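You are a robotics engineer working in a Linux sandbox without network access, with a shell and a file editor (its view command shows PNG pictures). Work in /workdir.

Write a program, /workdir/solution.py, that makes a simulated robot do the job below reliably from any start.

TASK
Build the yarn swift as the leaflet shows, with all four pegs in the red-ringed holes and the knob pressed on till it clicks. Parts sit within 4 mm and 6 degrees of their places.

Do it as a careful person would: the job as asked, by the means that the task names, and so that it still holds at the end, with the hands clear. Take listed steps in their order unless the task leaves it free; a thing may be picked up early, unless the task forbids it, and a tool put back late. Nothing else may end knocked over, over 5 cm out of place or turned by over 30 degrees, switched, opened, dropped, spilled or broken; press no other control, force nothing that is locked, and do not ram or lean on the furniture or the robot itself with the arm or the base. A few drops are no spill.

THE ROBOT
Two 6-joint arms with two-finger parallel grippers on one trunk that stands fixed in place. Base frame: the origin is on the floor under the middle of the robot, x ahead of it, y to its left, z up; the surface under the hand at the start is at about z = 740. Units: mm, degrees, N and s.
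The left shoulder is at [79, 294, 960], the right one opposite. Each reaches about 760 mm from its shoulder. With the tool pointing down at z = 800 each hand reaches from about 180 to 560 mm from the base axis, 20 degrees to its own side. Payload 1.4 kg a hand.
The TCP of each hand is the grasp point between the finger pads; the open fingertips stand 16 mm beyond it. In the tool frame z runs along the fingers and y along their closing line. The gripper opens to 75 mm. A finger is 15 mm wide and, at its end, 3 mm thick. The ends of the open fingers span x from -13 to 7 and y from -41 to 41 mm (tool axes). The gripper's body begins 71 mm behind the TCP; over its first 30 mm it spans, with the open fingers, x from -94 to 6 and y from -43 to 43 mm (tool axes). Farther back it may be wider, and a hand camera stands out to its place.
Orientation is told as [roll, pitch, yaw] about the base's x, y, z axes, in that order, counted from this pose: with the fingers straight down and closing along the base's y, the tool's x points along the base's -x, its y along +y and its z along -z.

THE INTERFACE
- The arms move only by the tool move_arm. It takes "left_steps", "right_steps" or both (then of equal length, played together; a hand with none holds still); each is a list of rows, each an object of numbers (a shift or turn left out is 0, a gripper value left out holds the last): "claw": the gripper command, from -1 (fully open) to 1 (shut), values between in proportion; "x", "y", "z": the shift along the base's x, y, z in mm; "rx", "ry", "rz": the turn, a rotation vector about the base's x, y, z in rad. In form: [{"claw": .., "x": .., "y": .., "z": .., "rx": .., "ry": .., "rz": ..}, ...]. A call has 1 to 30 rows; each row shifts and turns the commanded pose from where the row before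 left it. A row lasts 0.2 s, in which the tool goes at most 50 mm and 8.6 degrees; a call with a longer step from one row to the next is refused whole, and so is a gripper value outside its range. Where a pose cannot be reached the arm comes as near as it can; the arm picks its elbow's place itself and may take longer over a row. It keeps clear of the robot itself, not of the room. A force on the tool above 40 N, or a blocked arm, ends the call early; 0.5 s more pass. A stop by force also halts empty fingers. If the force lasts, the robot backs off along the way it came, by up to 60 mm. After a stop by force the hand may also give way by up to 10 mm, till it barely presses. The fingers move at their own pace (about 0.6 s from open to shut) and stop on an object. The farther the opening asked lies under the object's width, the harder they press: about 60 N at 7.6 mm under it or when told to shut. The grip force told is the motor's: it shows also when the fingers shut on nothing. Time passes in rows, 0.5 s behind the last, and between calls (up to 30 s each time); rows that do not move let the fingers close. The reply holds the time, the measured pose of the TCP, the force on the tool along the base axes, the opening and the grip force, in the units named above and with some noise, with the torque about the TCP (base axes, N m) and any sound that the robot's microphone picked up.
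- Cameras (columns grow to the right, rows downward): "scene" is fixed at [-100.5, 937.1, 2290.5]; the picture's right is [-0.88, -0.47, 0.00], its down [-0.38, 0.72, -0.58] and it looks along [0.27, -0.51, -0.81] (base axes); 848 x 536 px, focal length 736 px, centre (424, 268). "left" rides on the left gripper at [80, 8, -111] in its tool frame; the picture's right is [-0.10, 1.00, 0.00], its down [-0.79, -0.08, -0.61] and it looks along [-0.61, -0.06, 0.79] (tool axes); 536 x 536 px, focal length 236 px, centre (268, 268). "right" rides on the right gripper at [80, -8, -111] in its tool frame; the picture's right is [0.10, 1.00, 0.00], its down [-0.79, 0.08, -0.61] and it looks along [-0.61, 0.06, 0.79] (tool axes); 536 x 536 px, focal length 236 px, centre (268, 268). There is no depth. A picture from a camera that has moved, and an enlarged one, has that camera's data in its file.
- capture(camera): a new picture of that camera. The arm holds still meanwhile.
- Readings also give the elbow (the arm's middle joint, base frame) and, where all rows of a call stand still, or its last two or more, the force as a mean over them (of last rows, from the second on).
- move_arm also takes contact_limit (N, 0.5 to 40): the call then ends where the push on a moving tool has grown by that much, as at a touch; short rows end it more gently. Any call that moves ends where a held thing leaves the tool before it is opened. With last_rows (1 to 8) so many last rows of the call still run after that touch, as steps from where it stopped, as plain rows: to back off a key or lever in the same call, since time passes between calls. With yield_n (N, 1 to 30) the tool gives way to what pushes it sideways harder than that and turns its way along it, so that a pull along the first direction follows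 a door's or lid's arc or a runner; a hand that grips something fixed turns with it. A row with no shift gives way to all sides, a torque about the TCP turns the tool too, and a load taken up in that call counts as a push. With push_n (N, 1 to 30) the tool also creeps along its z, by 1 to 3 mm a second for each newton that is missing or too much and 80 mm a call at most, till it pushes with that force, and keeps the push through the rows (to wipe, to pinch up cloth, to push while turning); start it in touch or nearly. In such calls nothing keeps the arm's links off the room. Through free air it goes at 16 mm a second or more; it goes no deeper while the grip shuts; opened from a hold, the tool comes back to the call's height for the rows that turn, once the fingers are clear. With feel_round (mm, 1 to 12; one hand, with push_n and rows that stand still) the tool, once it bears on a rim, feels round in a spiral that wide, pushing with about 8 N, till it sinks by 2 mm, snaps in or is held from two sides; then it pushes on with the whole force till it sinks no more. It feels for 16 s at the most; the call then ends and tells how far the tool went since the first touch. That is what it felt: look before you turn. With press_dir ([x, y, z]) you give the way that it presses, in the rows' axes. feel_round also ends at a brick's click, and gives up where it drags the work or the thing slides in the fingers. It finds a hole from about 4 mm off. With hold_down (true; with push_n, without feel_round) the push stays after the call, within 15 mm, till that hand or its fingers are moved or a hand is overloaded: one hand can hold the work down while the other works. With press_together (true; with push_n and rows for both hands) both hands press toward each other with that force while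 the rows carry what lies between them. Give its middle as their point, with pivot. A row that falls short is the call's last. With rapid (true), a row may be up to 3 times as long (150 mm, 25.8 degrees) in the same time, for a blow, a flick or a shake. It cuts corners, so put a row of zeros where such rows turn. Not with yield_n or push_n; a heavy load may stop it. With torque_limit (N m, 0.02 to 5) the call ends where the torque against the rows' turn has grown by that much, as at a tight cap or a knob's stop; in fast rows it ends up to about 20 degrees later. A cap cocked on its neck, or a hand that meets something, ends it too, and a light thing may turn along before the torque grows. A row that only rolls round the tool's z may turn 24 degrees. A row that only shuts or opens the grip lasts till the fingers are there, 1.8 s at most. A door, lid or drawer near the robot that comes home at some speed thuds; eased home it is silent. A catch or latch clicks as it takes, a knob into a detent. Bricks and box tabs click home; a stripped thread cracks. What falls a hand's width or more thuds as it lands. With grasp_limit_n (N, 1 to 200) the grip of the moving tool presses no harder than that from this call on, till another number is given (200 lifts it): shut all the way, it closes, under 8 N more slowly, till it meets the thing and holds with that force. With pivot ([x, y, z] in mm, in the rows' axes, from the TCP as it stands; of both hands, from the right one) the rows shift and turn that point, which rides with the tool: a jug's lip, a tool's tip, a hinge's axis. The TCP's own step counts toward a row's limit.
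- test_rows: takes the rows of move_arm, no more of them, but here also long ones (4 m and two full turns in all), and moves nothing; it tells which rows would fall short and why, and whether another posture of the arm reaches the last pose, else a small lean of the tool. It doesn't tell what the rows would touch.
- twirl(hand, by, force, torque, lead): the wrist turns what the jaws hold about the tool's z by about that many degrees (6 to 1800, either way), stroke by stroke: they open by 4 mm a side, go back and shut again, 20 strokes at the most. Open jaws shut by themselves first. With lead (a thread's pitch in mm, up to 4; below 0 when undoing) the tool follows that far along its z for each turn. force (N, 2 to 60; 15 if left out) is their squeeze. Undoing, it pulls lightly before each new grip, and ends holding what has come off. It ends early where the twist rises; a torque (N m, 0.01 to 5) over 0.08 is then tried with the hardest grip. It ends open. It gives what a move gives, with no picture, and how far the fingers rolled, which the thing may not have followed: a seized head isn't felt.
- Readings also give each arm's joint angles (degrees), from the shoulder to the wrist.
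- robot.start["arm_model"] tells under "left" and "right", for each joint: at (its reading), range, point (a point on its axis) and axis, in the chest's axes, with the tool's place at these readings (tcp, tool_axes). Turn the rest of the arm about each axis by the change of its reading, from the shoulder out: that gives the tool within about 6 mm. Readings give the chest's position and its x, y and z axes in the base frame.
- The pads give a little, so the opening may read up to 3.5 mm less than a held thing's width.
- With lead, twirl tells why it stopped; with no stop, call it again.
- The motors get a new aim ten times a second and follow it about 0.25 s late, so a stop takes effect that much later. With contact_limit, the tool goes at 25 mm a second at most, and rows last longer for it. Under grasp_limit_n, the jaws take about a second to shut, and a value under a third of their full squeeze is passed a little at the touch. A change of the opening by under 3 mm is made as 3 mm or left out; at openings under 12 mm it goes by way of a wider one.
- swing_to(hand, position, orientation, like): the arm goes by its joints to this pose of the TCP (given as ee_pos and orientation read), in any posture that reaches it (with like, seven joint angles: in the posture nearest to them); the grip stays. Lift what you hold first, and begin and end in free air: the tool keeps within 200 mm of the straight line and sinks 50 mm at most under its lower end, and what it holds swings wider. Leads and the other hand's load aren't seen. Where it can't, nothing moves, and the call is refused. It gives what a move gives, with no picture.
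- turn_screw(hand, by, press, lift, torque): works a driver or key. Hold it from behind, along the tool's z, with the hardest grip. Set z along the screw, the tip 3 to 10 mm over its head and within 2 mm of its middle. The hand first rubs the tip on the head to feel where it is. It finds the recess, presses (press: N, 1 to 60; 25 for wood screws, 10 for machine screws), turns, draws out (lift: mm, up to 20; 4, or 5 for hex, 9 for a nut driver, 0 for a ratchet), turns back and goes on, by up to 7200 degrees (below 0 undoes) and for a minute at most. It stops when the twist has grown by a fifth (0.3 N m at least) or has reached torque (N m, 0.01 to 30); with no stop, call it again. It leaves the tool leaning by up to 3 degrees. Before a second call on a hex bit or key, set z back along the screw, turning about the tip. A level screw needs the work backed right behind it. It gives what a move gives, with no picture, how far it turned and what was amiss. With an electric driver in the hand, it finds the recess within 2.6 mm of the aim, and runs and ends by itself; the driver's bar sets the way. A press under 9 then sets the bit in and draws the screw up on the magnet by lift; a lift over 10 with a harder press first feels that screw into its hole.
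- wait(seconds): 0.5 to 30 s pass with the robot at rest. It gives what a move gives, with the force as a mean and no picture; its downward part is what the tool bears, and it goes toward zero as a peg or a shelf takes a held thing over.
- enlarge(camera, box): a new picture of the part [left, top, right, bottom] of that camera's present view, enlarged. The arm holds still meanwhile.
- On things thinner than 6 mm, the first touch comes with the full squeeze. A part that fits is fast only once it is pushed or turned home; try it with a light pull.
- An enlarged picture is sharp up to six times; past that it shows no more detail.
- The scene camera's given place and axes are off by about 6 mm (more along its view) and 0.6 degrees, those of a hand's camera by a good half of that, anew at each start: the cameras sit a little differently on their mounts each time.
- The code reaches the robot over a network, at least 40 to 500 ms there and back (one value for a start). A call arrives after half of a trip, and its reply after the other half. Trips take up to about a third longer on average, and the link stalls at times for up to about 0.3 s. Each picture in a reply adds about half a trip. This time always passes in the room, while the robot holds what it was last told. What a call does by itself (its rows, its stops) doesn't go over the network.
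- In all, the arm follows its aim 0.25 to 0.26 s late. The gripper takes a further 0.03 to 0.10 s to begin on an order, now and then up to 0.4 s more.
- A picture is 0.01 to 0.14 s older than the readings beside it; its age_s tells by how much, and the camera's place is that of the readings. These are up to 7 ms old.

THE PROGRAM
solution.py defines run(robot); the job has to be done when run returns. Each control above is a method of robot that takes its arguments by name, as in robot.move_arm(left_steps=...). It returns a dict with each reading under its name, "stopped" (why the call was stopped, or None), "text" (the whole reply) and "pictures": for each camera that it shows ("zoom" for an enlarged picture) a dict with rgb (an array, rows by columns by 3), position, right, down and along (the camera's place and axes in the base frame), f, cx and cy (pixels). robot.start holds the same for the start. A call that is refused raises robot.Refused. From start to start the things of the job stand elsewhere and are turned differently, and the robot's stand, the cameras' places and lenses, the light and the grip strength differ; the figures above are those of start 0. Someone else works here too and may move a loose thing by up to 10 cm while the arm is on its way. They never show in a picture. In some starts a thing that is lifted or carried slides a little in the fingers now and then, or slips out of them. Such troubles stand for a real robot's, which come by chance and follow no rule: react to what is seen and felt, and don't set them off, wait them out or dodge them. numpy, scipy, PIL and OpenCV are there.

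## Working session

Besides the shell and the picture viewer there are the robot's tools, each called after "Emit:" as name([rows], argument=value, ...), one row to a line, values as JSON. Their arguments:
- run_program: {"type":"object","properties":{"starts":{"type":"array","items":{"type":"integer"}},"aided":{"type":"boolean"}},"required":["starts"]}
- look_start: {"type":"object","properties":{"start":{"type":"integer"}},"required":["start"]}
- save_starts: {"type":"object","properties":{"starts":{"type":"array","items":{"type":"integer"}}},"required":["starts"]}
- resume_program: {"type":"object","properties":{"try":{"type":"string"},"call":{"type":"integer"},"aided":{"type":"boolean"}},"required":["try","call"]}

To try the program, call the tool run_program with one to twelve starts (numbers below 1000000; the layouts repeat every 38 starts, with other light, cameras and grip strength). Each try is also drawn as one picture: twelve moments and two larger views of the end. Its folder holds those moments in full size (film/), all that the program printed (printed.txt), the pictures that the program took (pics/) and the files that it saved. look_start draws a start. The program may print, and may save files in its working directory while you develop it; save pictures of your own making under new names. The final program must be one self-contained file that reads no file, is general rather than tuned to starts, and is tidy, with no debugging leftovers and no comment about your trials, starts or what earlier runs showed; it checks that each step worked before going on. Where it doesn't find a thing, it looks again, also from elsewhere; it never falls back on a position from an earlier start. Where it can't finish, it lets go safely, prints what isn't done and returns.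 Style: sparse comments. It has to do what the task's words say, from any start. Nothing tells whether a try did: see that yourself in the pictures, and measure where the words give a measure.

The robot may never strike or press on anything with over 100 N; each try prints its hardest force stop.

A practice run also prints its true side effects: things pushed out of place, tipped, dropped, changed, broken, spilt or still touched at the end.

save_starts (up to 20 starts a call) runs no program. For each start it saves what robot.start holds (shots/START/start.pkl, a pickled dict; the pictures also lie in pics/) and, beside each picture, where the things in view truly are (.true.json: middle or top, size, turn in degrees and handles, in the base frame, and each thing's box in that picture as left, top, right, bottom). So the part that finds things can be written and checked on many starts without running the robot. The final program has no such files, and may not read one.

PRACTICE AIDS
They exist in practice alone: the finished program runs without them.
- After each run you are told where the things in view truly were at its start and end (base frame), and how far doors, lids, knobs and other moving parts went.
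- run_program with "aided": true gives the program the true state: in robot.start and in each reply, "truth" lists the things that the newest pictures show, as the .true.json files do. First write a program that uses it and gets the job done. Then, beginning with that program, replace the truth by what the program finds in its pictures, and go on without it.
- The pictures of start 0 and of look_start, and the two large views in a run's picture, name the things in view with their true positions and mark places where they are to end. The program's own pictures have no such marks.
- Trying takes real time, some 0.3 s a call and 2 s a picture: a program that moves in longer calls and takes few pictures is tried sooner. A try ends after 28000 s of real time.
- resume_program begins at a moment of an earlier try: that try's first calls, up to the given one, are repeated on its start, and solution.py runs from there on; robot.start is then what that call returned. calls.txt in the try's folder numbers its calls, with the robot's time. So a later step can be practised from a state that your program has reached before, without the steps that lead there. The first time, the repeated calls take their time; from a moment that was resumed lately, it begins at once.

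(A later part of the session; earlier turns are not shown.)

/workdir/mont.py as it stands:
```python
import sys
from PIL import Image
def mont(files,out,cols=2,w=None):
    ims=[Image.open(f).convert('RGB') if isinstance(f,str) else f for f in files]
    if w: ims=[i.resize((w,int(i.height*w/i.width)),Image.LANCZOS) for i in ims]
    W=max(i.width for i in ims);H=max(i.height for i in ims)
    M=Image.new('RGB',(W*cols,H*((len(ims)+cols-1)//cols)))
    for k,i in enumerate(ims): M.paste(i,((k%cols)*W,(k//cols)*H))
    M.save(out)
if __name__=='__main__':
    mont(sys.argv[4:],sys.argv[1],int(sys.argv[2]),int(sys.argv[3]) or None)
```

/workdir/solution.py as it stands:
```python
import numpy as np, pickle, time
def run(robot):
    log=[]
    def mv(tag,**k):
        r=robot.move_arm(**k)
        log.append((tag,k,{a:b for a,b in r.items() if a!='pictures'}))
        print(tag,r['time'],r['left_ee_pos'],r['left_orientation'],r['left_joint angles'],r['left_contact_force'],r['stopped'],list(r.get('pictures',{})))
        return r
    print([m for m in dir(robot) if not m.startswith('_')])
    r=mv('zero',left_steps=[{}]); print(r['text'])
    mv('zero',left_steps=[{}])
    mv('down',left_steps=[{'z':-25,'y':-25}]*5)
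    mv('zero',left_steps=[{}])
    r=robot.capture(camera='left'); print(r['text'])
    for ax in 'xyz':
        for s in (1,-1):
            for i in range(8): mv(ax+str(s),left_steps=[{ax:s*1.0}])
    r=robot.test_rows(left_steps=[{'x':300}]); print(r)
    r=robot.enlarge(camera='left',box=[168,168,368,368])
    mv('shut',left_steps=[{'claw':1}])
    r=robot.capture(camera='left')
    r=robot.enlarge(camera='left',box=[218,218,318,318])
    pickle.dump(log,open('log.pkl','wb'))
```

```bash
cd /workdir; d=$(ls -d runs/* | tail -1); cat $d/printed.txt | cut -c1-400; ls $d $d/pics
```

```text
['Refused', 'start']
zero 0.8 [338.6, 201.9, 968.9] [-0.6, -0.3, -0.2] [16.7, 13.9, 0.0, 91.4, 74.2, 89.5, 16.5] [-0.4, 0.2, -0.2] None []
time: 0.8
left_ee_pos: [338.6, 201.9, 968.9]
left_orientation: [-0.6, -0.3, -0.2]
left_contact_force: [-0.4, 0.2, -0.2]
left_mean force: [0.14, 0.48, -0.28]
left_wrist_torque: [-0.02, 0.03, 0.01]
left_opening: 74.9
left_gripper_force: 0.1
left_joint angles: [16.7, 13.9, 0.0, 91.4, 74.2, 89.5, 16.5]
left_elbow: [140.1, 275.8, 1216.1]
right_ee_pos: [273.9, -452.2, 966.7]
right_orientation: [-0.1, 0.3, -0.4]
right_contact_force: [0.7, -0.6, 1.2]
right_mean force: [0.18, 0.07, 0.04]
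right_wrist_torque: [0.01, 0.01, 0.01]
right_opening: 74.9
right_gripper_force: 0.0
right_joint angles: [-30.5, 6.2, 0.0, 101.1, 72.9, 90.2, -30.1]
right_elbow: [102.1, -325.1, 1222.1]
left joints allow a turn about the tool's z of: [140.0, -100.0]
chest position: [-0.0, 0.0, 960.0]
chest axes: [[1.0, 0.0, 0.0], [0.0, 1.0, 0.0], [0.0, 0.0, 1.0]]
zero 1.6 [338.6, 201.9, 968.9] [-0.6, -0.3, -0.2] [16.7, 13.9, 0.0, 91.4, 74.2, 89.5, 16.5] [0.0, -0.1, 0.6] None []
down 3.2 [331.6, 82.0, 849.0] [-0.3, 0.9, -1.4] [34.4, 30.6, 0.0, 96.2, 53.8, 89.3, 33.1] [-2.0, 2.4, -0.2] None []
zero 4.0 [333.8, 78.4, 848.1] [-0.7, 0.2, -0.6] [34.6, 30.7, 0.0, 96.2, 52.9, 89.3, 34.0] [-3.2, 1.7, 0.7] None []
taken
x1 4.8 [334.2, 78.8, 848.1] [-0.7, 0.2, -0.5] [34.5, 30.7, 0.0, 96.2, 52.9, 89.3, 34.0] [-3.9, 2.5, 0.2] None []
x1 5.6 [334.2, 78.9, 847.9] [-0.7, 0.2, -0.5] [34.5, 30.7, 0.0, 96.1, 52.9, 89.3, 34.0] [-4.7, 2.7, -0.3] None []
x1 6.4 [335.5, 78.4, 847.5] [-0.7, 0.2, -0.5] [34.4, 31.0, 0.0, 95.9, 52.9, 89.3, 34.0] [-5.1, 2.8, -0.4] None []
x1 7.2 [337.0, 77.7, 847.0] [-0.8, 0.1, -0.4] [34.4, 31.3, 0.0, 95.5, 52.9, 89.3, 34.0] [-4.4, 2.3, -0.6] None []
x1 8.0 [337.7, 77.6, 847.4] [-0.8, 0.1, -0.4] [34.4, 31.3, 0.0, 95.4, 52.9, 89.3, 34.0] [-4.9, 3.5, 0.1] None []
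x1 8.8 [339.6, 76.8, 847.0] [-0.9, -0.1, -0.4] [34.3, 31.6, 0.0, 94.9, 53.0, 89.3, 33.9] [-5.3, 2.5, 0.4] None []
x1 9.6 [341.0, 76.0, 847.5] [-1.0, -0.2, -0.4] [34.3, 31.7, 0.0, 94.6, 53.0, 89.3, 33.9] [-4.3, 2.3, -0.6] None []
x1 10.4 [341.1, 76.1, 847.5] [-1.0, -0.2, -0.4] [34.3, 31.7, 0.0, 94.6, 53.0, 89.3, 33.9] [-4.9, 3.4, 0.3] None []
x-1 11.1 [341.2, 76.0, 847.5] [-1.0, -0.2, -0.3] [34.3, 31.7, 0.0, 94.6, 53.0, 89.3, 33.9] [-5.1, 2.9, 0.5] None []
x-1 11.9 [341.3, 76.0, 847.6] [-1.0, -0.2, -0.3] [34.3, 31.7, 0.0, 94.5, 53.0, 89.3, 33.9] [-4.1, 2.9, 0.5] None []
x-1 12.7 [341.4, 75.8, 847.6] [-1.0, -0.3, -0.3] [34.3, 31.7, 0.0, 94.5, 52.9, 89.3, 33.9] [-2.2, 0.7, 0.6] None []
x-1 13.5 [341.4, 75.6, 847.6] [-1.0, -0.3, -0.4] [34.3, 31.7, 0.0, 94.5, 52.9, 89.3, 33.9] [-1.5, 1.6, 0.6] None []
x-1 14.3 [341.2, 75.5, 847.6] [-1.1, -0.3, -0.4] [34.3, 31.7, 0.0, 94.5, 52.9, 89.3, 34.0] [-0.1, 0.9, 0.7] None []
x-1 15.1 [340.8, 75.1, 847.6] [-1.1, -0.3, -0.5] [34.4, 31.7, 0.0, 94.5, 52.9, 89.3, 34.0] [-0.3, -0.2, 1.5] None []
x-1 15.9 [340.8, 75.0, 847.6] [-1.1, -0.3, -0.5] [34.5, 31.7, 0.0, 94.5, 52.9, 89.3, 34.0] [0.6, -0.8, 1.0] None []
x-1 16.7 [339.3, 75.7, 846.5] [-0.9, -0.1, -0.5] [34.5, 31.7, 0.0, 94.9, 52.9, 89.3, 34.0] [1.2, -1.6, 0.1] None []
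y1 17.4 [339.4, 76.1, 846.4] [-0.9, -0.1, -0.4] [34.4, 31.7, 0.0, 94.9, 52.9, 89.3, 34.0] [3.0, -0.9, 0.8] None []
y1 18.2 [338.9, 77.1, 845.7] [-0.8, 0.1, -0.4] [34.3, 31.7, 0.0, 95.1, 52.8, 89.3, 34.0] [1.9, -2.0, 0.9] None []
y1 19.0 [338.8, 77.2, 845.5] [-0.8, 0.1, -0.4] [34.3, 31.7, 0.0, 95.2, 52.7, 89.3, 34.0] [1.9, -1.6, 0.0] None []
y1 19.8 [338.5, 78.0, 844.9] [-0.8, 0.1, -0.3] [34.3, 31.7, 0.0, 95.3, 52.7, 89.3, 34.0] [2.8, -2.7, 0.3] None []
y1 20.6 [337.6, 78.7, 844.3] [-0.6, 0.3, -0.3] [34.3, 31.7, 0.0, 95.5, 52.7, 89.3, 33.9] [2.9, -3.4, -0.2] None []
y1 21.4 [336.9, 79.9, 843.6] [-0.6, 0.4, -0.2] [34.2, 31.6, 0.0, 95.8, 52.6, 89.3, 33.9] [3.1, -2.5, -0.8] None []
y1 22.1 [336.9, 80.1, 843.3] [-0.6, 0.4, -0.2] [34.1, 31.6, 0.0, 95.8, 52.5, 89.3, 33.9] [2.8, -2.3, 1.1] None []
y1 22.9 [337.5, 81.9, 842.8] [-0.5, 0.5, -0.1] [33.9, 31.6, 0.0, 96.0, 52.5, 89.3, 33.8] [4.0, -2.8, 1.1] None []
y-1 23.7 [337.1, 82.0, 842.3] [-0.5, 0.5, -0.1] [33.9, 31.6, 0.0, 96.1, 52.4, 89.3, 33.8] [3.7, -3.0, -0.6] None []
y-1 24.5 [337.0, 81.7, 842.3] [-0.5, 0.5, -0.1] [33.9, 31.6, 0.0, 96.1, 52.4, 89.3, 33.8] [1.6, -1.4, -0.6] None []
y-1 25.3 [336.8, 81.6, 842.3] [-0.5, 0.6, -0.2] [34.0, 31.6, 0.0, 96.1, 52.5, 89.3, 33.8] [1.3, -1.1, 0.2] None []
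y-1 26.1 [336.5, 81.3, 842.3] [-0.5, 0.6, -0.2] [34.0, 31.6, 0.0, 96.1, 52.5, 89.3, 33.8] [0.0, -0.3, -1.1] None []
y-1 26.9 [335.8, 80.5, 842.4] [-0.5, 0.6, -0.3] [34.2, 31.6, 0.0, 96.1, 52.5, 89.3, 33.9] [-0.3, 0.6, -0.6] None []
y-1 27.7 [335.8, 80.4, 842.4] [-0.5, 0.6, -0.3] [34.2, 31.6, 0.0, 96.1, 52.5, 89.3, 33.9] [0.5, -0.5, -0.3] None []
y-1 28.4 [335.7, 80.2, 842.4] [-0.5, 0.6, -0.3] [34.2, 31.7, 0.0, 96.1, 52.5, 89.3, 33.9] [-0.2, 1.1, -0.4] None []
y-1 29.2 [335.5, 80.0, 842.4] [-0.4, 0.6, -0.3] [34.3, 31.7, 0.0, 96.1, 52.5, 89.3, 33.9] [-1.9, 1.8, -0.3] None []
z1 30.0 [335.6, 79.9, 842.4] [-0.5, 0.6, -0.3] [34.3, 31.7, 0.0, 96.0, 52.5, 89.3, 33.9] [-1.8, 2.0, -1.6] None []
z1 30.8 [335.6, 79.9, 842.6] [-0.5, 0.6, -0.4] [34.3, 31.7, 0.0, 96.0, 52.5, 89.3, 33.9] [-0.5, 1.1, -0.6] None []
z1 31.6 [335.4, 79.9, 842.7] [-0.4, 0.6, -0.3] [34.3, 31.7, 0.0, 96.0, 52.6, 89.3, 34.0] [-2.2, 1.8, -0.8] None []
z1 32.4 [335.3, 79.7, 842.8] [-0.4, 0.6, -0.4] [34.3, 31.7, 0.0, 96.0, 52.6, 89.3, 34.0] [-2.3, 2.1, -1.1] None []
z1 33.1 [336.0, 79.3, 843.3] [-0.5, 0.5, -0.4] [34.3, 31.6, 0.0, 95.8, 52.7, 89.3, 34.0] [-2.2, 1.1, -2.5] None []
z1 33.9 [336.1, 79.4, 843.5] [-0.5, 0.5, -0.4] [34.3, 31.6, 0.0, 95.8, 52.7, 89.3, 34.0] [-1.8, 1.9, -1.1] None []
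z1 34.7 [335.8, 79.4, 844.2] [-0.4, 0.6, -0.4] [34.3, 31.6, 0.0, 95.7, 52.9, 89.3, 34.0] [-2.2, 0.3, -1.4] None []
z1 35.5 [335.2, 80.0, 844.5] [-0.3, 0.7, -0.4] [34.3, 31.6, 0.0, 95.7, 53.1, 89.3, 34.0] [-1.5, 1.2, -1.2] None []
z-1 36.3 [335.2, 79.9, 844.6] [-0.3, 0.7, -0.4] [34.4, 31.6, 0.0, 95.7, 53.2, 89.3, 34.0] [-1.8, 0.9, -1.6] None []
z-1 37.0 [335.4, 79.7, 844.6] [-0.4, 0.7, -0.4] [34.4, 31.6, 0.0, 95.6, 53.1, 89.3, 34.0] [-0.9, -0.3, -1.0] None []
z-1 37.8 [335.5, 79.6, 844.6] [-0.4, 0.7, -0.4] [34.4, 31.6, 0.0, 95.6, 53.1, 89.3, 34.0] [-0.9, 1.5, -0.2] None []
z-1 38.6 [335.7, 79.5, 844.6] [-0.4, 0.6, -0.4] [34.4, 31.6, 0.0, 95.6, 53.1, 89.3, 34.0] [-0.3, 1.5, -1.8] None []
z-1 39.4 [335.8, 79.2, 844.4] [-0.4, 0.6, -0.4] [34.4, 31.6, 0.0, 95.6, 53.0, 89.3, 34.0] [-0.8, 1.4, -1.0] None []
z-1 40.2 [335.9, 79.1, 844.4] [-0.4, 0.6, -0.4] [34.4, 31.6, 0.0, 95.6, 53.0, 89.3, 34.0] [-0.8, 0.9, -0.7] None []
z-1 41.0 [336.1, 78.9, 844.3] [-0.5, 0.5, -0.4] [34.4, 31.6, 0.0, 95.6, 52.9, 89.3, 34.0] [-1.0, 1.3, 0.1] None []
z-1 41.7 [336.1, 78.9, 844.3] [-0.5, 0.5, -0.4] [34.4, 31.6, 0.0, 95.6, 52.9, 89.3, 34.0] [-1.9, 0.9, -0.7] None []
{'stopped': None, 'text': 'left hand would fall short: row 1 (row 1: joint 4 at its end (1 is at the shoulder); short by 148.0 mm and 0.0 degrees; no clear posture reaches the last pose from here)', 'left hand would fall short': 'row 1 (row 1: joint 4 at its end (1 is at the shoulder); short by 148.0 mm and 0.0 degrees; no clear posture reaches the last pose from here)', 'pictures': {}}
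shut 43.3 [336.2, 78.8, 844.2] [-0.5, 0.5, -0.4] [34.4, 31.7, 0.0, 95.6, 52.9, 89.3, 34.0] [-1.0, 1.1, -0.8] None []
runs/005_start0:
calls.txt
film
film.png
log.pkl
pics
printed.txt
solution.py

runs/005_start0/pics:
000_left.json
000_left.png
000_right.json
000_right.png
000_scene.json
000_scene.png
005_left.json
005_left.png
062_zoom.json
062_zoom.png
064_left.json
064_left.png
065_zoom.json
065_zoom.png
```

```bash
cd /workdir; d=runs/005_start0/pics; python3 mont.py pics/a.png 2 0 $d/005_left.png $d/062_zoom.png $d/064_left.png $d/065_zoom.png; cat $d/062_zoom.json; cat $d/064_left.json
```

```text
{"position": [256.5, 87.9, 955.4], "right": [0.1039, 0.9945, -0.0096], "down": [0.7919, -0.0769, 0.6057], "along": [0.6016, -0.0705, -0.7957], "f": 632.1, "cx": 268.0, "cy": 268.0, "age_s": 0.05}{"position": [256.6, 87.9, 955.4], "right": [0.104, 0.9945, -0.0101], "down": [0.7919, -0.0767, 0.6057], "along": [0.6016, -0.071, -0.7956], "f": 235.9, "cx": 268.0, "cy": 268.0, "age_s": 0.026}
```

View /workdir/pics/a.png

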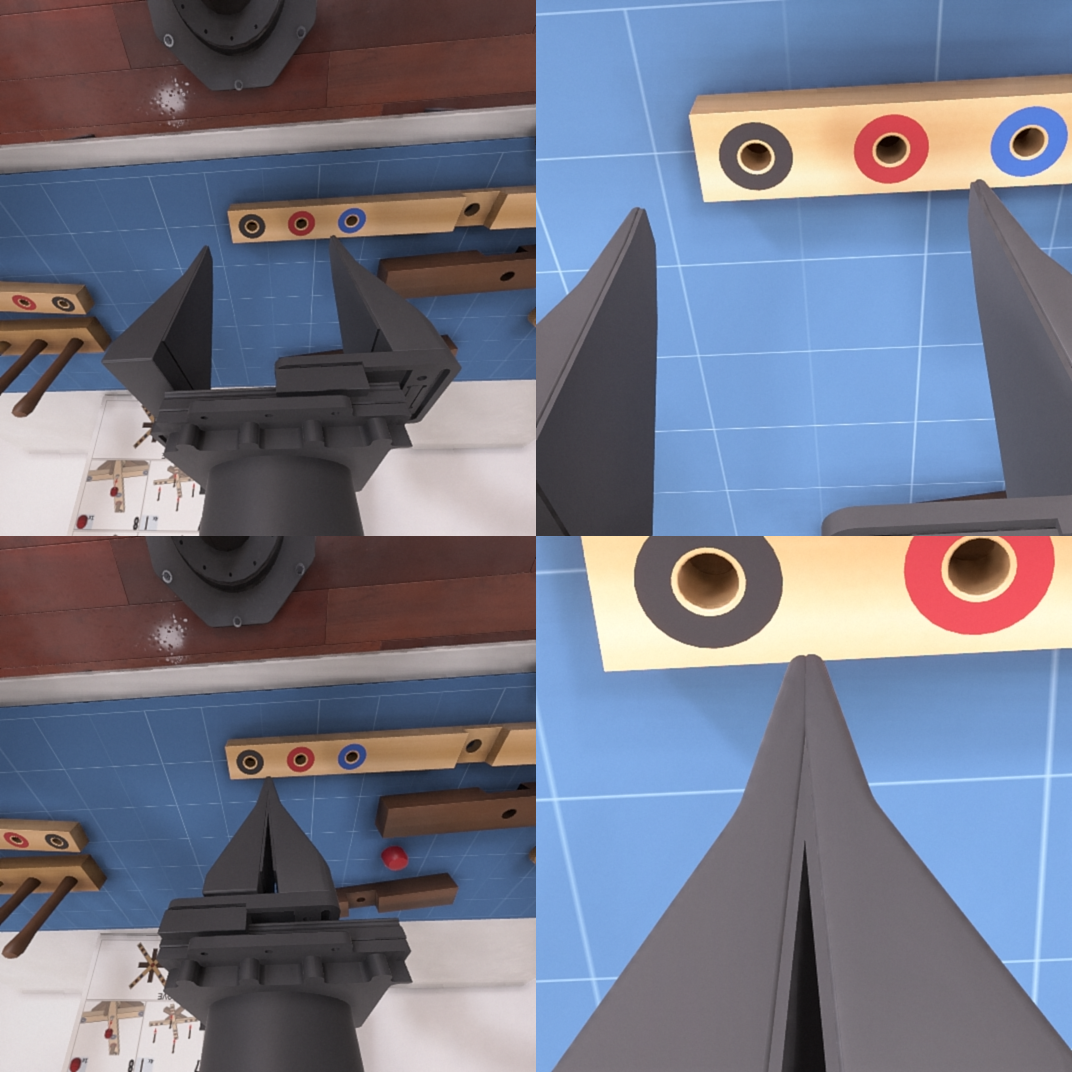

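```bash
cd /workdir; cat > t2.py <<'E'
import json,pickle,numpy as np,cv2
def rect(p,c,yaw,z=746,s=1.6,W=1040,H=440):
    u,v=np.meshgrid(np.arange(int(W*s))/s-W/2,np.arange(int(H*s))/s-H/2)
    X=np.stack([c[0]-v,c[1]-u,np.full_like(u,z)],-1)-p['position']
    d=X@p['along']
    return cv2.remap(p['rgb'],(p['cx']-.5+p['f']*(X@p['right'])/d).astype('f4'),(p['cy']-.5+p['f']*(X@p['down'])/d).astype('f4'),cv2.INTER_CUBIC)
out=[]
for s in (12,23,9):
    st=pickle.load(open(f'shots/{s}/start.pkl','rb'))
    t=json.load(open(f'shots/{s}/pics/000_scene.true.json'))['things']
    b=[x for x in t if 'board' in x['name']][0]
    out.append(rect(st['pictures']['scene'],b['centre'],0))
cv2.imwrite('pics/a.png',np.vstack(out)[...,::-1])
for s in range(26):
    st=pickle.load(open(f'shots/{s}/start.pkl','rb'))
    print(s,[st['pictures'][c]['f'] for c in ('left','right')],end='; ')
print(st.keys())
E
python3 t2.py; python3 -c "
import pickle;l=pickle.load(open('/workdir/runs/005_start0/log.pkl','rb'));print(l[0][2].keys())"; python3 -c "import cv2,scipy,numpy;print(cv2.__version__,scipy.__version__,numpy.__version__)"; pip list 2>/dev/null | head -40
```

```text
0 [235.9, 235.9]; 1 [235.9, 235.9]; 2 [235.9, 235.9]; 3 [235.9, 235.9]; 4 [235.9, 235.9]; 5 [235.9, 235.9]; 6 [235.9, 235.9]; 7 [235.9, 235.9]; 8 [235.9, 235.9]; 9 [235.9, 235.9]; 10 [235.9, 235.9]; 11 [235.9, 235.9]; 12 [235.9, 235.9]; 13 [235.9, 235.9]; 14 [235.9, 235.9]; 15 [235.9, 235.9]; 16 [235.9, 235.9]; 17 [235.9, 235.9]; 18 [235.9, 235.9]; 19 [235.9, 235.9]; 20 [235.9, 235.9]; 21 [235.9, 235.9]; 22 [235.9, 235.9]; 23 [235.9, 235.9]; 24 [235.9, 235.9]; 25 [235.9, 235.9]; dict_keys(['stopped', 'text', 'time', 'left_ee_pos', 'left_orientation', 'left_contact_force', 'left_wrist_torque', 'left_opening', 'left_gripper_force',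 'left_joint angles', 'left_elbow', 'right_ee_pos', 'right_orientation', 'right_contact_force', 'right_wrist_torque', 'right_opening', 'right_gripper_force', 'right_joint angles', 'right_elbow', 'chest position', 'chest axes', 'pictures', 'arm_model'])
dict_keys(['stopped', 'text', 'time', 'left_ee_pos', 'left_orientation', 'left_contact_force', 'left_mean force', 'left_wrist_torque', 'left_opening', 'left_gripper_force', 'left_joint angles', 'left_elbow', 'right_ee_pos', 'right_orientation', 'right_contact_force', 'right_mean force', 'right_wrist_torque', 'right_opening', 'right_gripper_force', 'right_joint angles', 'right_elbow', "left joints allow a turn about the tool's z of", 'chest position', 'chest axes'])
4.12.0 1.16.1 2.3.5
```

View /workdir/pics/a.png

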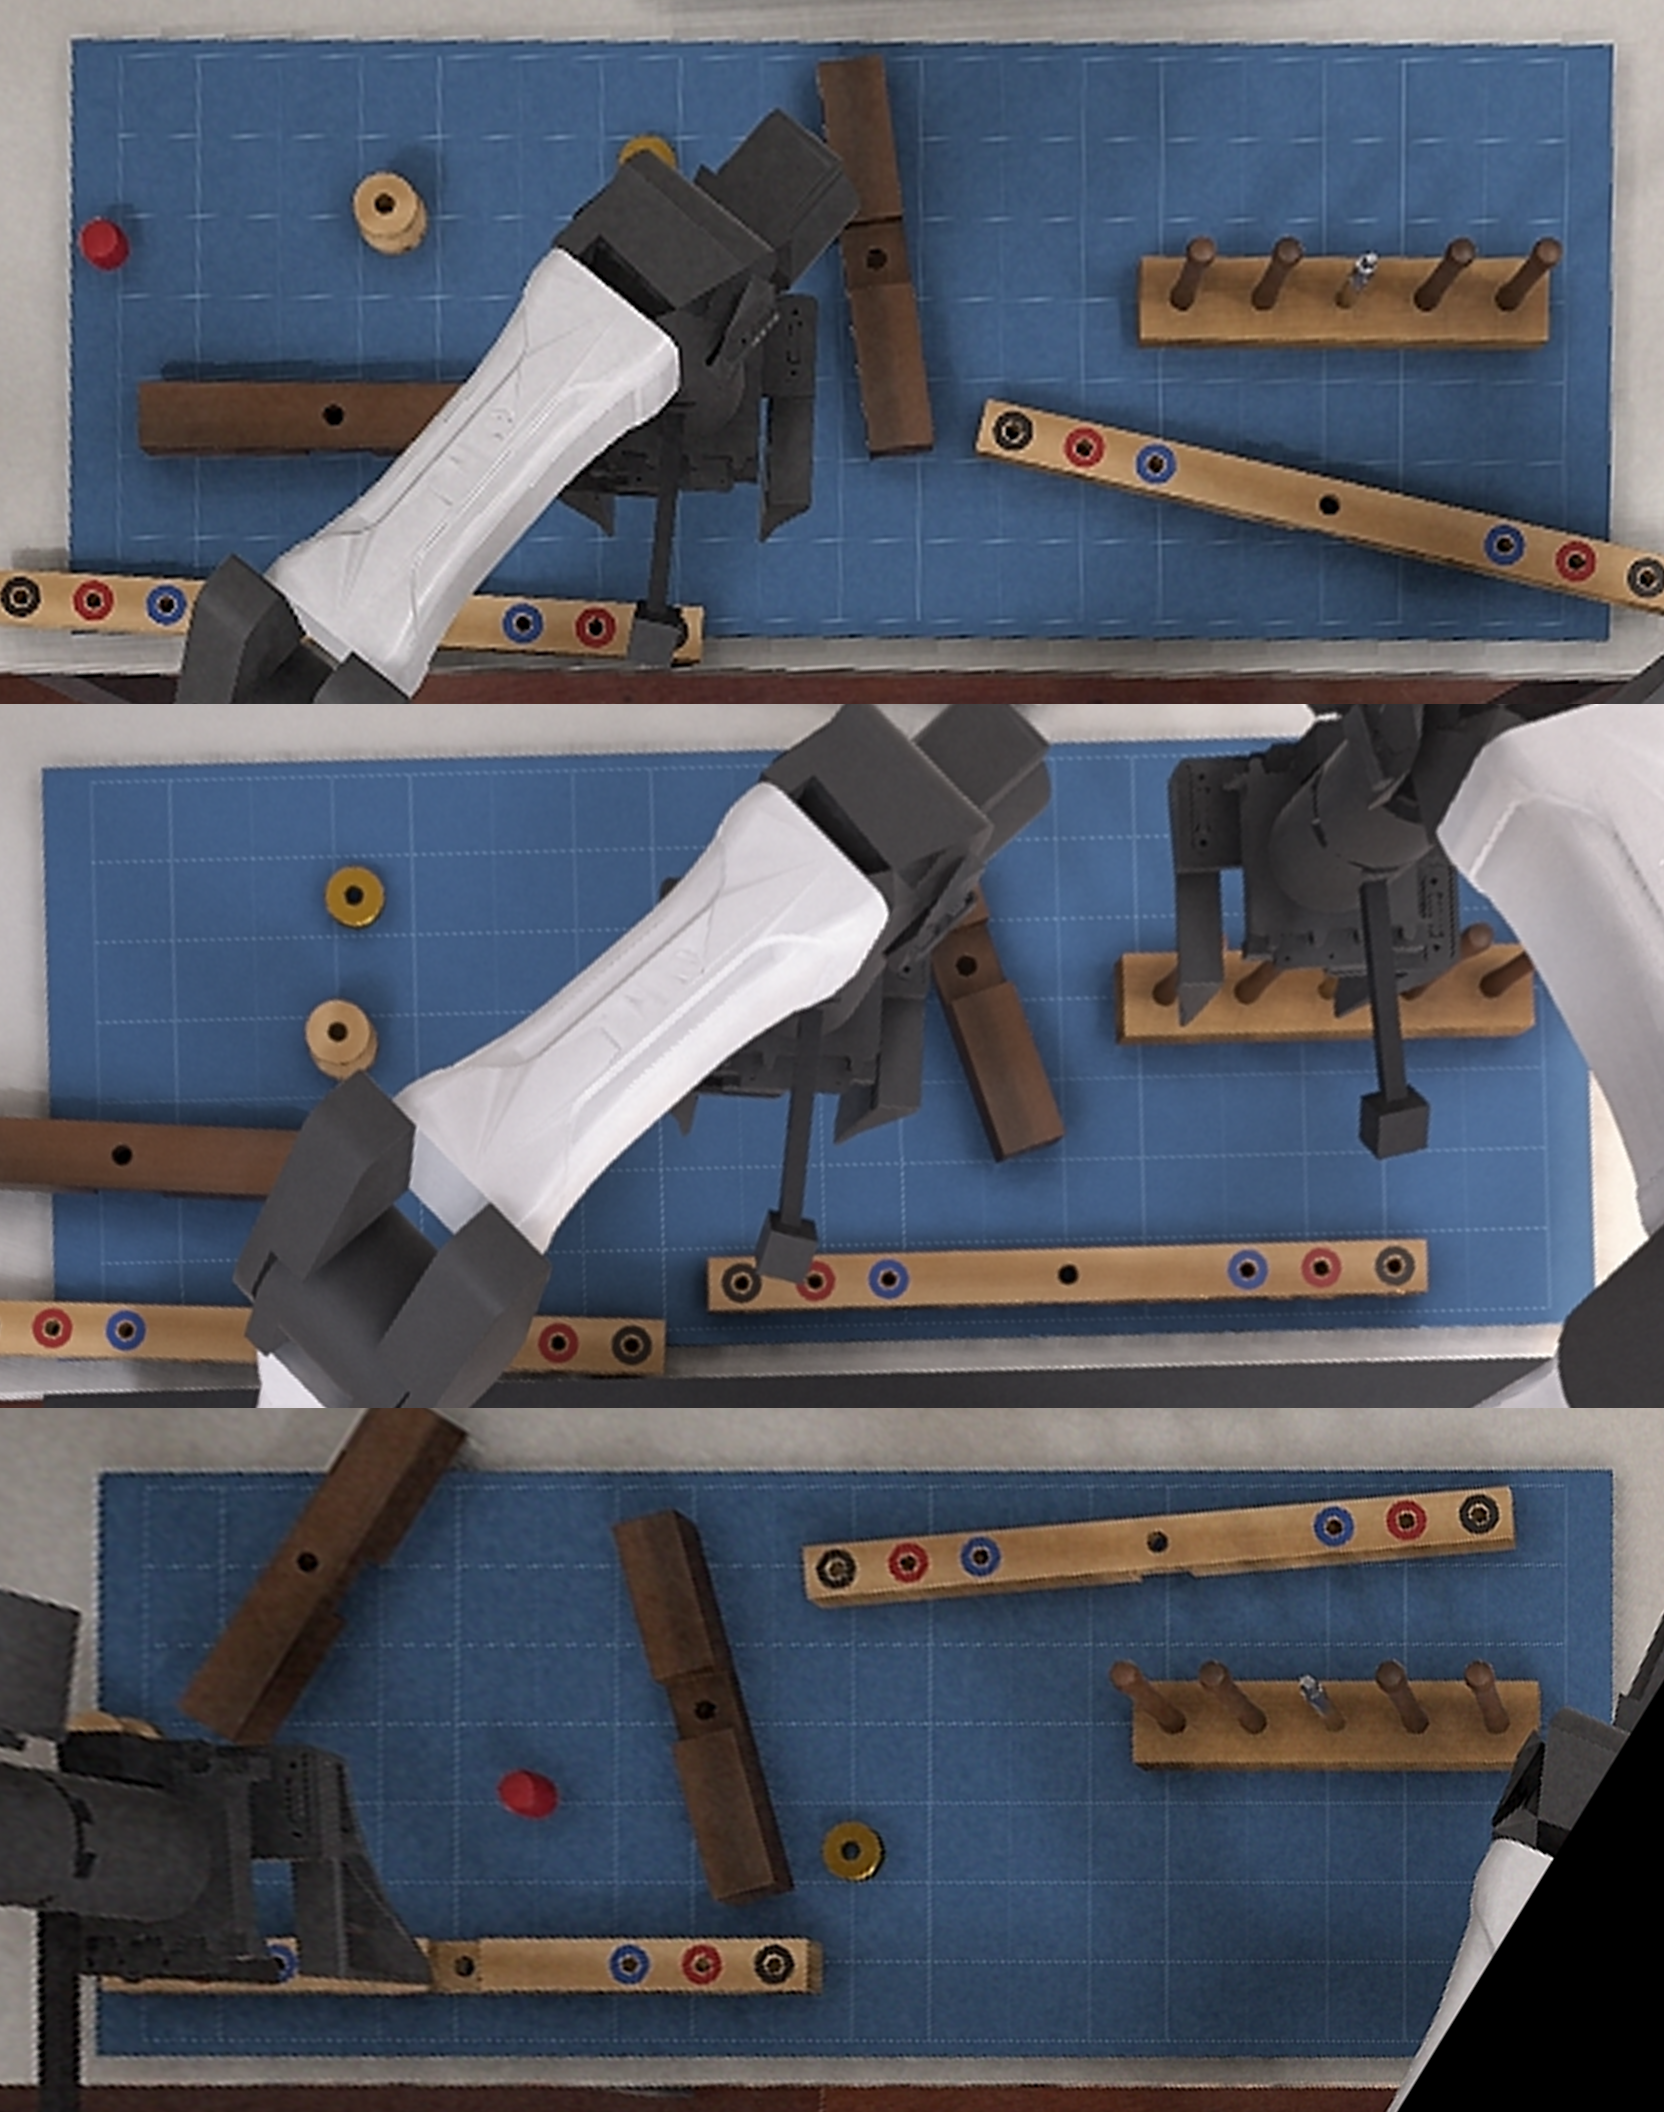

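```bash
cd /workdir
cat > kin.py <<'E'
import numpy as np
from scipy.spatial.transform import Rotation as Rot
DOWN=np.diag([-1.,1.,-1.])
def rotv(v): return Rot.from_rotvec(v).as_matrix()
def logr(R): return Rot.from_matrix(R).as_rotvec()
def T(R=np.eye(3),p=(0,0,0)):
    M=np.eye(4);M[:3,:3]=R;M[:3,3]=p;return M
def ori(r,p,y): return Rot.from_euler('xyz',[r,p,y],degrees=True).as_matrix()@DOWN
def readpose(r,h): return T(ori(*r[h+'_orientation']),r[h+'_ee_pos'])
def campose(p):
    R=np.array([p['right'],p['down'],p['along']]).T
    u,_,v=np.linalg.svd(R); return T(u@v,p['position'])
IDX=[0,1,3,4,5,6]
class Kin:
    def __init__(s,start,h):
        m=start['arm_model'][h]
        s.q0=np.radians(np.array(m['at'])[IDX]); s.lim=np.radians(np.array(m['range'])[IDX])
        s.pt=np.array(m['point'])[IDX]+[0,0,960]; s.ax=np.array(m['axis'])[IDX]; s.ax/=np.linalg.norm(s.ax,axis=1)[:,None]
        u,_,v=np.linalg.svd(np.array(m['tool_axes']).T)
        s.T0=T(u@v,np.array(m['tcp'])+[0,0,960])
    def fk(s,q):
        M=np.eye(4);A=[];P=[]
        for a,p,d in zip(s.ax,s.pt,q-s.q0):
            A.append(M[:3,:3]@a);P.append(M[:3,:3]@p+M[:3,3])
            R=rotv(a*d);M=M@T(R,p-R@p)
        M=M@s.T0;A=np.array(A);P=np.array(P)
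        return M,np.vstack([np.cross(A,M[:3,3]-P).T,A.T]),A,P
    def ik(s,M,q):
        q=q.copy()
        for i in range(50):
            F,J,_,_=s.fk(q)
            e=np.r_[M[:3,3]-F[:3,3],logr(M[:3,:3]@F[:3,:3].T)]
            w=np.array([1,1,1,200,200,200.])
            if np.abs(e*w).max()<1e-3: break
            Jw=J*w[:,None]
            d=np.linalg.solve(Jw.T@Jw+np.eye(6)*10,Jw.T@(e*w))
            q=np.clip(q+d/max(1,np.abs(d).max()/.3),s.lim[:,0],s.lim[:,1])
        return q,np.abs(e*w).max()
E
cat > ex_base.py <<'E'
import pickle
class Ex:
    def __init__(s,robot):
        s.r=robot;s.last=robot.start;s.log=[]
        s.cmd={h:readpose(robot.start,h) for h in('left','right')}
        s.kin={h:Kin(robot.start,h) for h in s.cmd}
        s.log.append(('start',None,robot.start,None))
    def rows(s,h,Ms,claw=None):
        out=[]
        for M in Ms:
            d=M[:3,3]-s.cmd[h][:3,3];w=logr(M[:3,:3]@s.cmd[h][:3,:3].T)
            row=dict(zip(['x','y','z','rx','ry','rz'],map(float,np.r_[d,w])))
            if claw is not None: row['claw']=claw
            out.append(row);s.cmd[h]=M
        return out
    def path(s,h,M,v=40,w=.12):
        A=s.cmd[h];d=M[:3,3]-A[:3,3];r=logr(M[:3,:3]@A[:3,:3].T)
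        n=max(1,int(np.ceil(max(np.linalg.norm(d)/v,np.linalg.norm(r)/w))))
        return [T(rotv(r*k/n)@A[:3,:3],A[:3,3]+d*k/n) for k in range(1,n+1)]
    def play(s,h,Ms,claw=None,tag='',**kw):
        rows=s.rows(h,Ms,claw)
        for i in range(0,len(rows),30):
            s.last=s.r.move_arm(**{h+'_steps':rows[i:i+30]},**kw)
            if s.last['stopped']: print('STOP',s.last['stopped'])
        s.log.append(('move'+tag,h,s.last,s.cmd[h].copy()))
        return s.last
    def go(s,h,M,claw=None,still=1,**kw): return s.play(h,s.path(h,M)+[M]*still,claw,**kw)
    def q(s,h): return np.radians(np.array(s.last[h+'_joint angles'])[IDX])
    def pic(s,c,box=None):
        r=s.r.capture(camera=c) if box is None else s.r.enlarge(camera=c,box=[int(b) for b in box])
        p=r['pictures'][c if box is None else 'zoom']
        s.log.append(('pic',c,dict(s.last,pic=p),None));return p
    def save(s): pickle.dump(s.log,open('log.pkl','wb'))
E
cat > ex1.py <<'E'
def run(robot):
    e=Ex(robot);rng=np.random.default_rng(1)
    b=[t for t in robot.start['truth'] if t['name']=='peg block'][0]['centre']; bx=b[0]-20
    for h,sg in(('left',1),('right',-1)):
        o='right' if h=='left' else 'left'
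        e.go(o,T(DOWN,[250,-sg*480,980]))
        e.go(h,T(DOWN,[300,sg*250,970]))
        n=0
        while n<16:
            M=T(Rot.from_euler('YZ',[0,0]).as_matrix()@rotv([0,0,np.radians(rng.uniform(-80,80)-sg*15)])@rotv([0,-np.radians(rng.uniform(-10,35)),0])@DOWN,[rng.uniform(bx-130,bx+30),sg*rng.uniform(-30,400),rng.uniform(830,900) if h=='left' else rng.uniform(900,930)])
            if h=='left' and M[1,3]<b[1]+280: M[2,3]=900
            q,err=e.kin[h].ik(M,e.q(h))
            if err>.1 or (np.minimum(q-e.kin[h].lim[:,0],e.kin[h].lim[:,1]-q)<.1).any(): continue
            n+=1
            e.go(h,M,claw=[-1,1,0][n%3],still=2)
            e.pic(h); e.pic(h,[134,100,402,368])
        e.go(h,T(DOWN,[300,sg*250,970]))
    e.save()
E
cat kin.py ex_base.py ex1.py > solution.py
```

```text
(no output)
```

Emit:
run_program(starts=[0,1,2,10], aided=true)

```text
start 0: the program ran to its end; ended at 106 s after 102 calls; force stops 0; side effects: none; picture: runs/006_start0/film.png
truly, at the start (base frame, mm): lower swift foot middle [579.0, 205.0, 758.0], turned -80.0 degrees; upper swift foot middle [419.0, 321.0, 758.0], turned 93.0 degrees; swift spindle middle [501.0, -280.0, 795.0], turned -90.0 degrees; swift riser middle [500.0, 428.0, 761.0], turned -109.0 degrees; bearing ring middle [293.0, 317.0, 749.0], turned 81.0 degrees; lower swift arm middle [351.0, 268.0, 755.0], turned -90.0 degrees; upper swift arm middle [414.0, -361.0, 755.0], turned 84.0 degrees; swift peg middle [501.0, -180.0, 805.0], turned -90.0 degrees; swift peg middle [501.0, -230.0, 805.0], turned -90.0 degrees; swift peg middle [501.0, -330.0, 805.0], turned -90.0 degrees; swift peg middle [501.0, -380.0, 805.0], turned -90.0 degrees; swift knob middle [494.0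, 233.0, 757.0], turned -174.0 degrees; blue project board middle [481.0, 30.0, 743.0], turned -90.0 degrees; peg block middle [501.0, -280.0, 756.0], turned -90.0 degrees
truly, at the end (base frame, mm): lower swift foot middle [579.0, 205.0, 758.0], turned -80.0 degrees; upper swift foot middle [419.0, 321.0, 758.0], turned 93.0 degrees; swift spindle middle [501.0, -280.0, 795.0], turned -90.0 degrees; swift riser middle [500.0, 428.0, 761.0], turned -109.0 degrees; bearing ring middle [293.0, 317.0, 749.0], turned 81.0 degrees; lower swift arm middle [351.0, 268.0, 755.0], turned -90.0 degrees; upper swift arm middle [414.0, -361.0, 755.0], turned 84.0 degrees; swift peg middle [501.0, -180.0, 805.0], turned -90.0 degrees; swift peg middle [501.0, -230.0, 805.0], turned -90.0 degrees; swift peg middle [501.0, -330.0, 805.0], turned -90.0 degrees; swift peg middle [501.0, -380.0, 805.0], turned -90.0 degrees; swift knob middle [494.0, 233.0, 757.0], turned -174.0 degrees; peg block middle [501.0, -280.0, 756.0], turned -90.0 degrees; blue project board middle [481.0, 30.0, 743.0], turned -90.0 degrees

start 1: the program ran to its end; ended at 134 s after 102 calls; force stops 0; side effects: none; picture: runs/006_start1/film.png
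truly, at the start (base frame, mm): lower swift foot middle [533.0, 19.0, 758.0], turned -112.0 degrees; upper swift foot middle [382.0, 385.0, 758.0], turned -86.0 degrees; swift spindle middle [451.0, -280.0, 795.0], turned -90.0 degrees; swift riser middle [379.0, 173.0, 761.0], turned -113.0 degrees; bearing ring middle [248.0, 249.0, 750.0], turned 99.0 degrees; lower swift arm middle [301.0, 268.0, 755.0], turned -90.0 degrees; upper swift arm middle [287.0, -297.0, 755.0], turned 80.0 degrees; swift peg middle [451.0, -180.0, 805.0], turned -90.0 degrees; swift peg middle [451.0, -230.0, 805.0], turned -90.0 degrees; swift peg middle [451.0, -330.0, 805.0], turned -90.0 degrees; swift peg middle [451.0, -380.0, 805.0], turned -90.0 degrees; swift knob middle [487.0, 188.0, 757.0], turned 97.0 degrees; peg block middle [451.0, -280.0, 756.0], turned -90.0 degrees; blue project board middle [431.0, 30.0, 743.0], turned -90.0 degrees
truly, at the end (base frame, mm): lower swift foot middle [533.0, 19.0, 758.0], turned -112.0 degrees; upper swift foot middle [382.0, 385.0, 758.0], turned -86.0 degrees; swift spindle middle [451.0, -280.0, 795.0], turned -90.0 degrees; swift riser middle [379.0, 173.0, 761.0], turned -113.0 degrees; bearing ring middle [248.0, 249.0, 750.0], turned 99.0 degrees; lower swift arm middle [301.0, 268.0, 755.0], turned -90.0 degrees; upper swift arm middle [287.0, -297.0, 755.0], turned 80.0 degrees; swift peg middle [451.0, -180.0, 805.0], turned -90.0 degrees; swift peg middle [451.0, -230.0, 805.0], turned -90.0 degrees; swift peg middle [451.0, -330.0, 805.0], turned -90.0 degrees; swift peg middle [451.0, -380.0, 805.0], turned -90.0 degrees; swift knob middle [487.0, 188.0, 757.0], turned 97.0 degrees; peg block middle [451.0, -280.0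, 756.0], turned -90.0 degrees; blue project board middle [431.0, 30.0, 743.0], turned -90.0 degrees

start 2: the program ran to its end; ended at 137 s after 102 calls; force stops 0; side effects: none; picture: runs/006_start2/film.png
truly, at the start (base frame, mm): lower swift foot middle [430.0, -147.0, 758.0], turned -167.0 degrees; upper swift foot middle [491.0, 58.0, 758.0], turned 89.0 degrees; swift spindle middle [398.0, -351.0, 795.0], turned -90.0 degrees; swift riser middle [477.0, 259.0, 761.0], turned 90.0 degrees; bearing ring middle [481.0, 402.0, 750.0], turned -178.0 degrees; lower swift arm middle [249.0, 197.0, 755.0], turned -90.0 degrees; upper swift arm middle [249.0, -279.0, 755.0], turned -90.0 degrees; swift peg middle [399.0, -251.0, 805.0], turned -90.0 degrees; swift peg middle [399.0, -301.0, 805.0], turned -90.0 degrees; swift peg middle [398.0, -401.0, 805.0], turned -90.0 degrees; swift peg middle [398.0, -451.0, 805.0], turned -90.0 degrees; swift knob middle [341.0, -65.0, 757.0], turned -141.0 degrees; peg block middle [398.0, -351.0, 756.0], turned -90.0 degrees; blue project board middle [379.0, -41.0, 743.0], turned -90.0 degrees
truly, at the end (base frame, mm): lower swift foot middle [430.0, -147.0, 758.0], turned -167.0 degrees; upper swift foot middle [491.0, 58.0, 758.0], turned 89.0 degrees; swift spindle middle [398.0, -351.0, 795.0], turned -90.0 degrees; swift riser middle [477.0, 259.0, 761.0], turned 90.0 degrees; bearing ring middle [481.0, 402.0, 750.0], turned -178.0 degrees; lower swift arm middle [249.0, 197.0, 755.0], turned -90.0 degrees; upper swift arm middle [249.0, -279.0, 755.0], turned -90.0 degrees; swift peg middle [399.0, -251.0, 805.0], turned -90.0 degrees; swift peg middle [399.0, -301.0,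 805.0], turned -90.0 degrees; swift peg middle [398.0, -401.0, 805.0], turned -90.0 degrees; swift peg middle [398.0, -451.0, 805.0], turned -90.0 degrees; swift knob middle [341.0, -65.0, 757.0], turned -141.0 degrees; peg block middle [398.0, -351.0, 756.0], turned -90.0 degrees; blue project board middle [379.0, -41.0, 743.0], turned -90.0 degrees

start 10: the program ran to its end; ended at 106 s after 102 calls; force stops 0; side effects: none; picture: runs/006_start10/film.png
truly, at the start (base frame, mm): lower swift foot middle [339.0, 12.0, 758.0], turned 80.0 degrees; upper swift foot middle [326.0, 290.0, 758.0], turned -90.0 degrees; swift spindle middle [401.0, -330.0, 795.0], turned -90.0 degrees; swift riser middle [497.0, 402.0, 761.0], turned 57.0 degrees; bearing ring middle [535.0, 46.0, 750.0], turned 129.0 degrees; lower swift arm middle [251.0, 218.0, 755.0], turned -90.0 degrees; upper swift arm middle [251.0, -258.0, 755.0], turned -90.0 degrees; swift peg middle [401.0, -230.0, 805.0], turned -90.0 degrees; swift peg middle [401.0, -280.0, 805.0], turned -90.0 degrees; swift peg middle [401.0, -380.0, 805.0], turned -90.0 degrees; swift peg middle [401.0, -430.0, 805.0], turned -90.0 degrees; swift knob middle [478.0, 215.0, 757.0], turned -108.0 degrees; peg block middle [401.0, -330.0, 756.0], turned -90.0 degrees; blue project board middle [381.0, -20.0, 743.0], turned -90.0 degrees
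truly, at the end (base frame, mm): lower swift foot middle [339.0, 12.0, 758.0], turned 80.0 degrees; upper swift foot middle [326.0, 290.0, 758.0], turned -90.0 degrees; swift spindle middle [401.0, -330.0, 795.0], turned -90.0 degrees; swift riser middle [497.0, 402.0, 761.0], turned 57.0 degrees; bearing ring middle [535.0, 46.0, 750.0], turned 129.0 degrees; lower swift arm middle [251.0, 218.0, 755.0], turned -90.0 degrees; upper swift arm middle [251.0, -258.0, 755.0], turned -90.0 degrees; swift peg middle [401.0, -230.0, 805.0], turned -90.0 degrees; swift peg middle [401.0, -280.0, 805.0], turned -90.0 degrees; swift peg middle [401.0, -380.0, 805.0], turned -90.0 degrees; swift peg middle [401.0, -430.0, 805.0], turned -90.0 degrees; swift knob middle [478.0, 215.0, 757.0], turned -108.0 degrees; peg block middle [401.0, -330.0, 756.0], turned -90.0 degrees; blue project board middle [381.0, -20.0, 743.0], turned -90.0 degrees
```

```bash
cd /workdir; ls runs; cat runs/*_start10/printed.txt; du -sh runs; df -h . | tail -1
```

```text
002_start0
004_start12
004_start4
005_start0
006_start0
006_start1
006_start10
006_start2
387M	runs
/dev/vda        252G  1.9G   80G   3% /
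```

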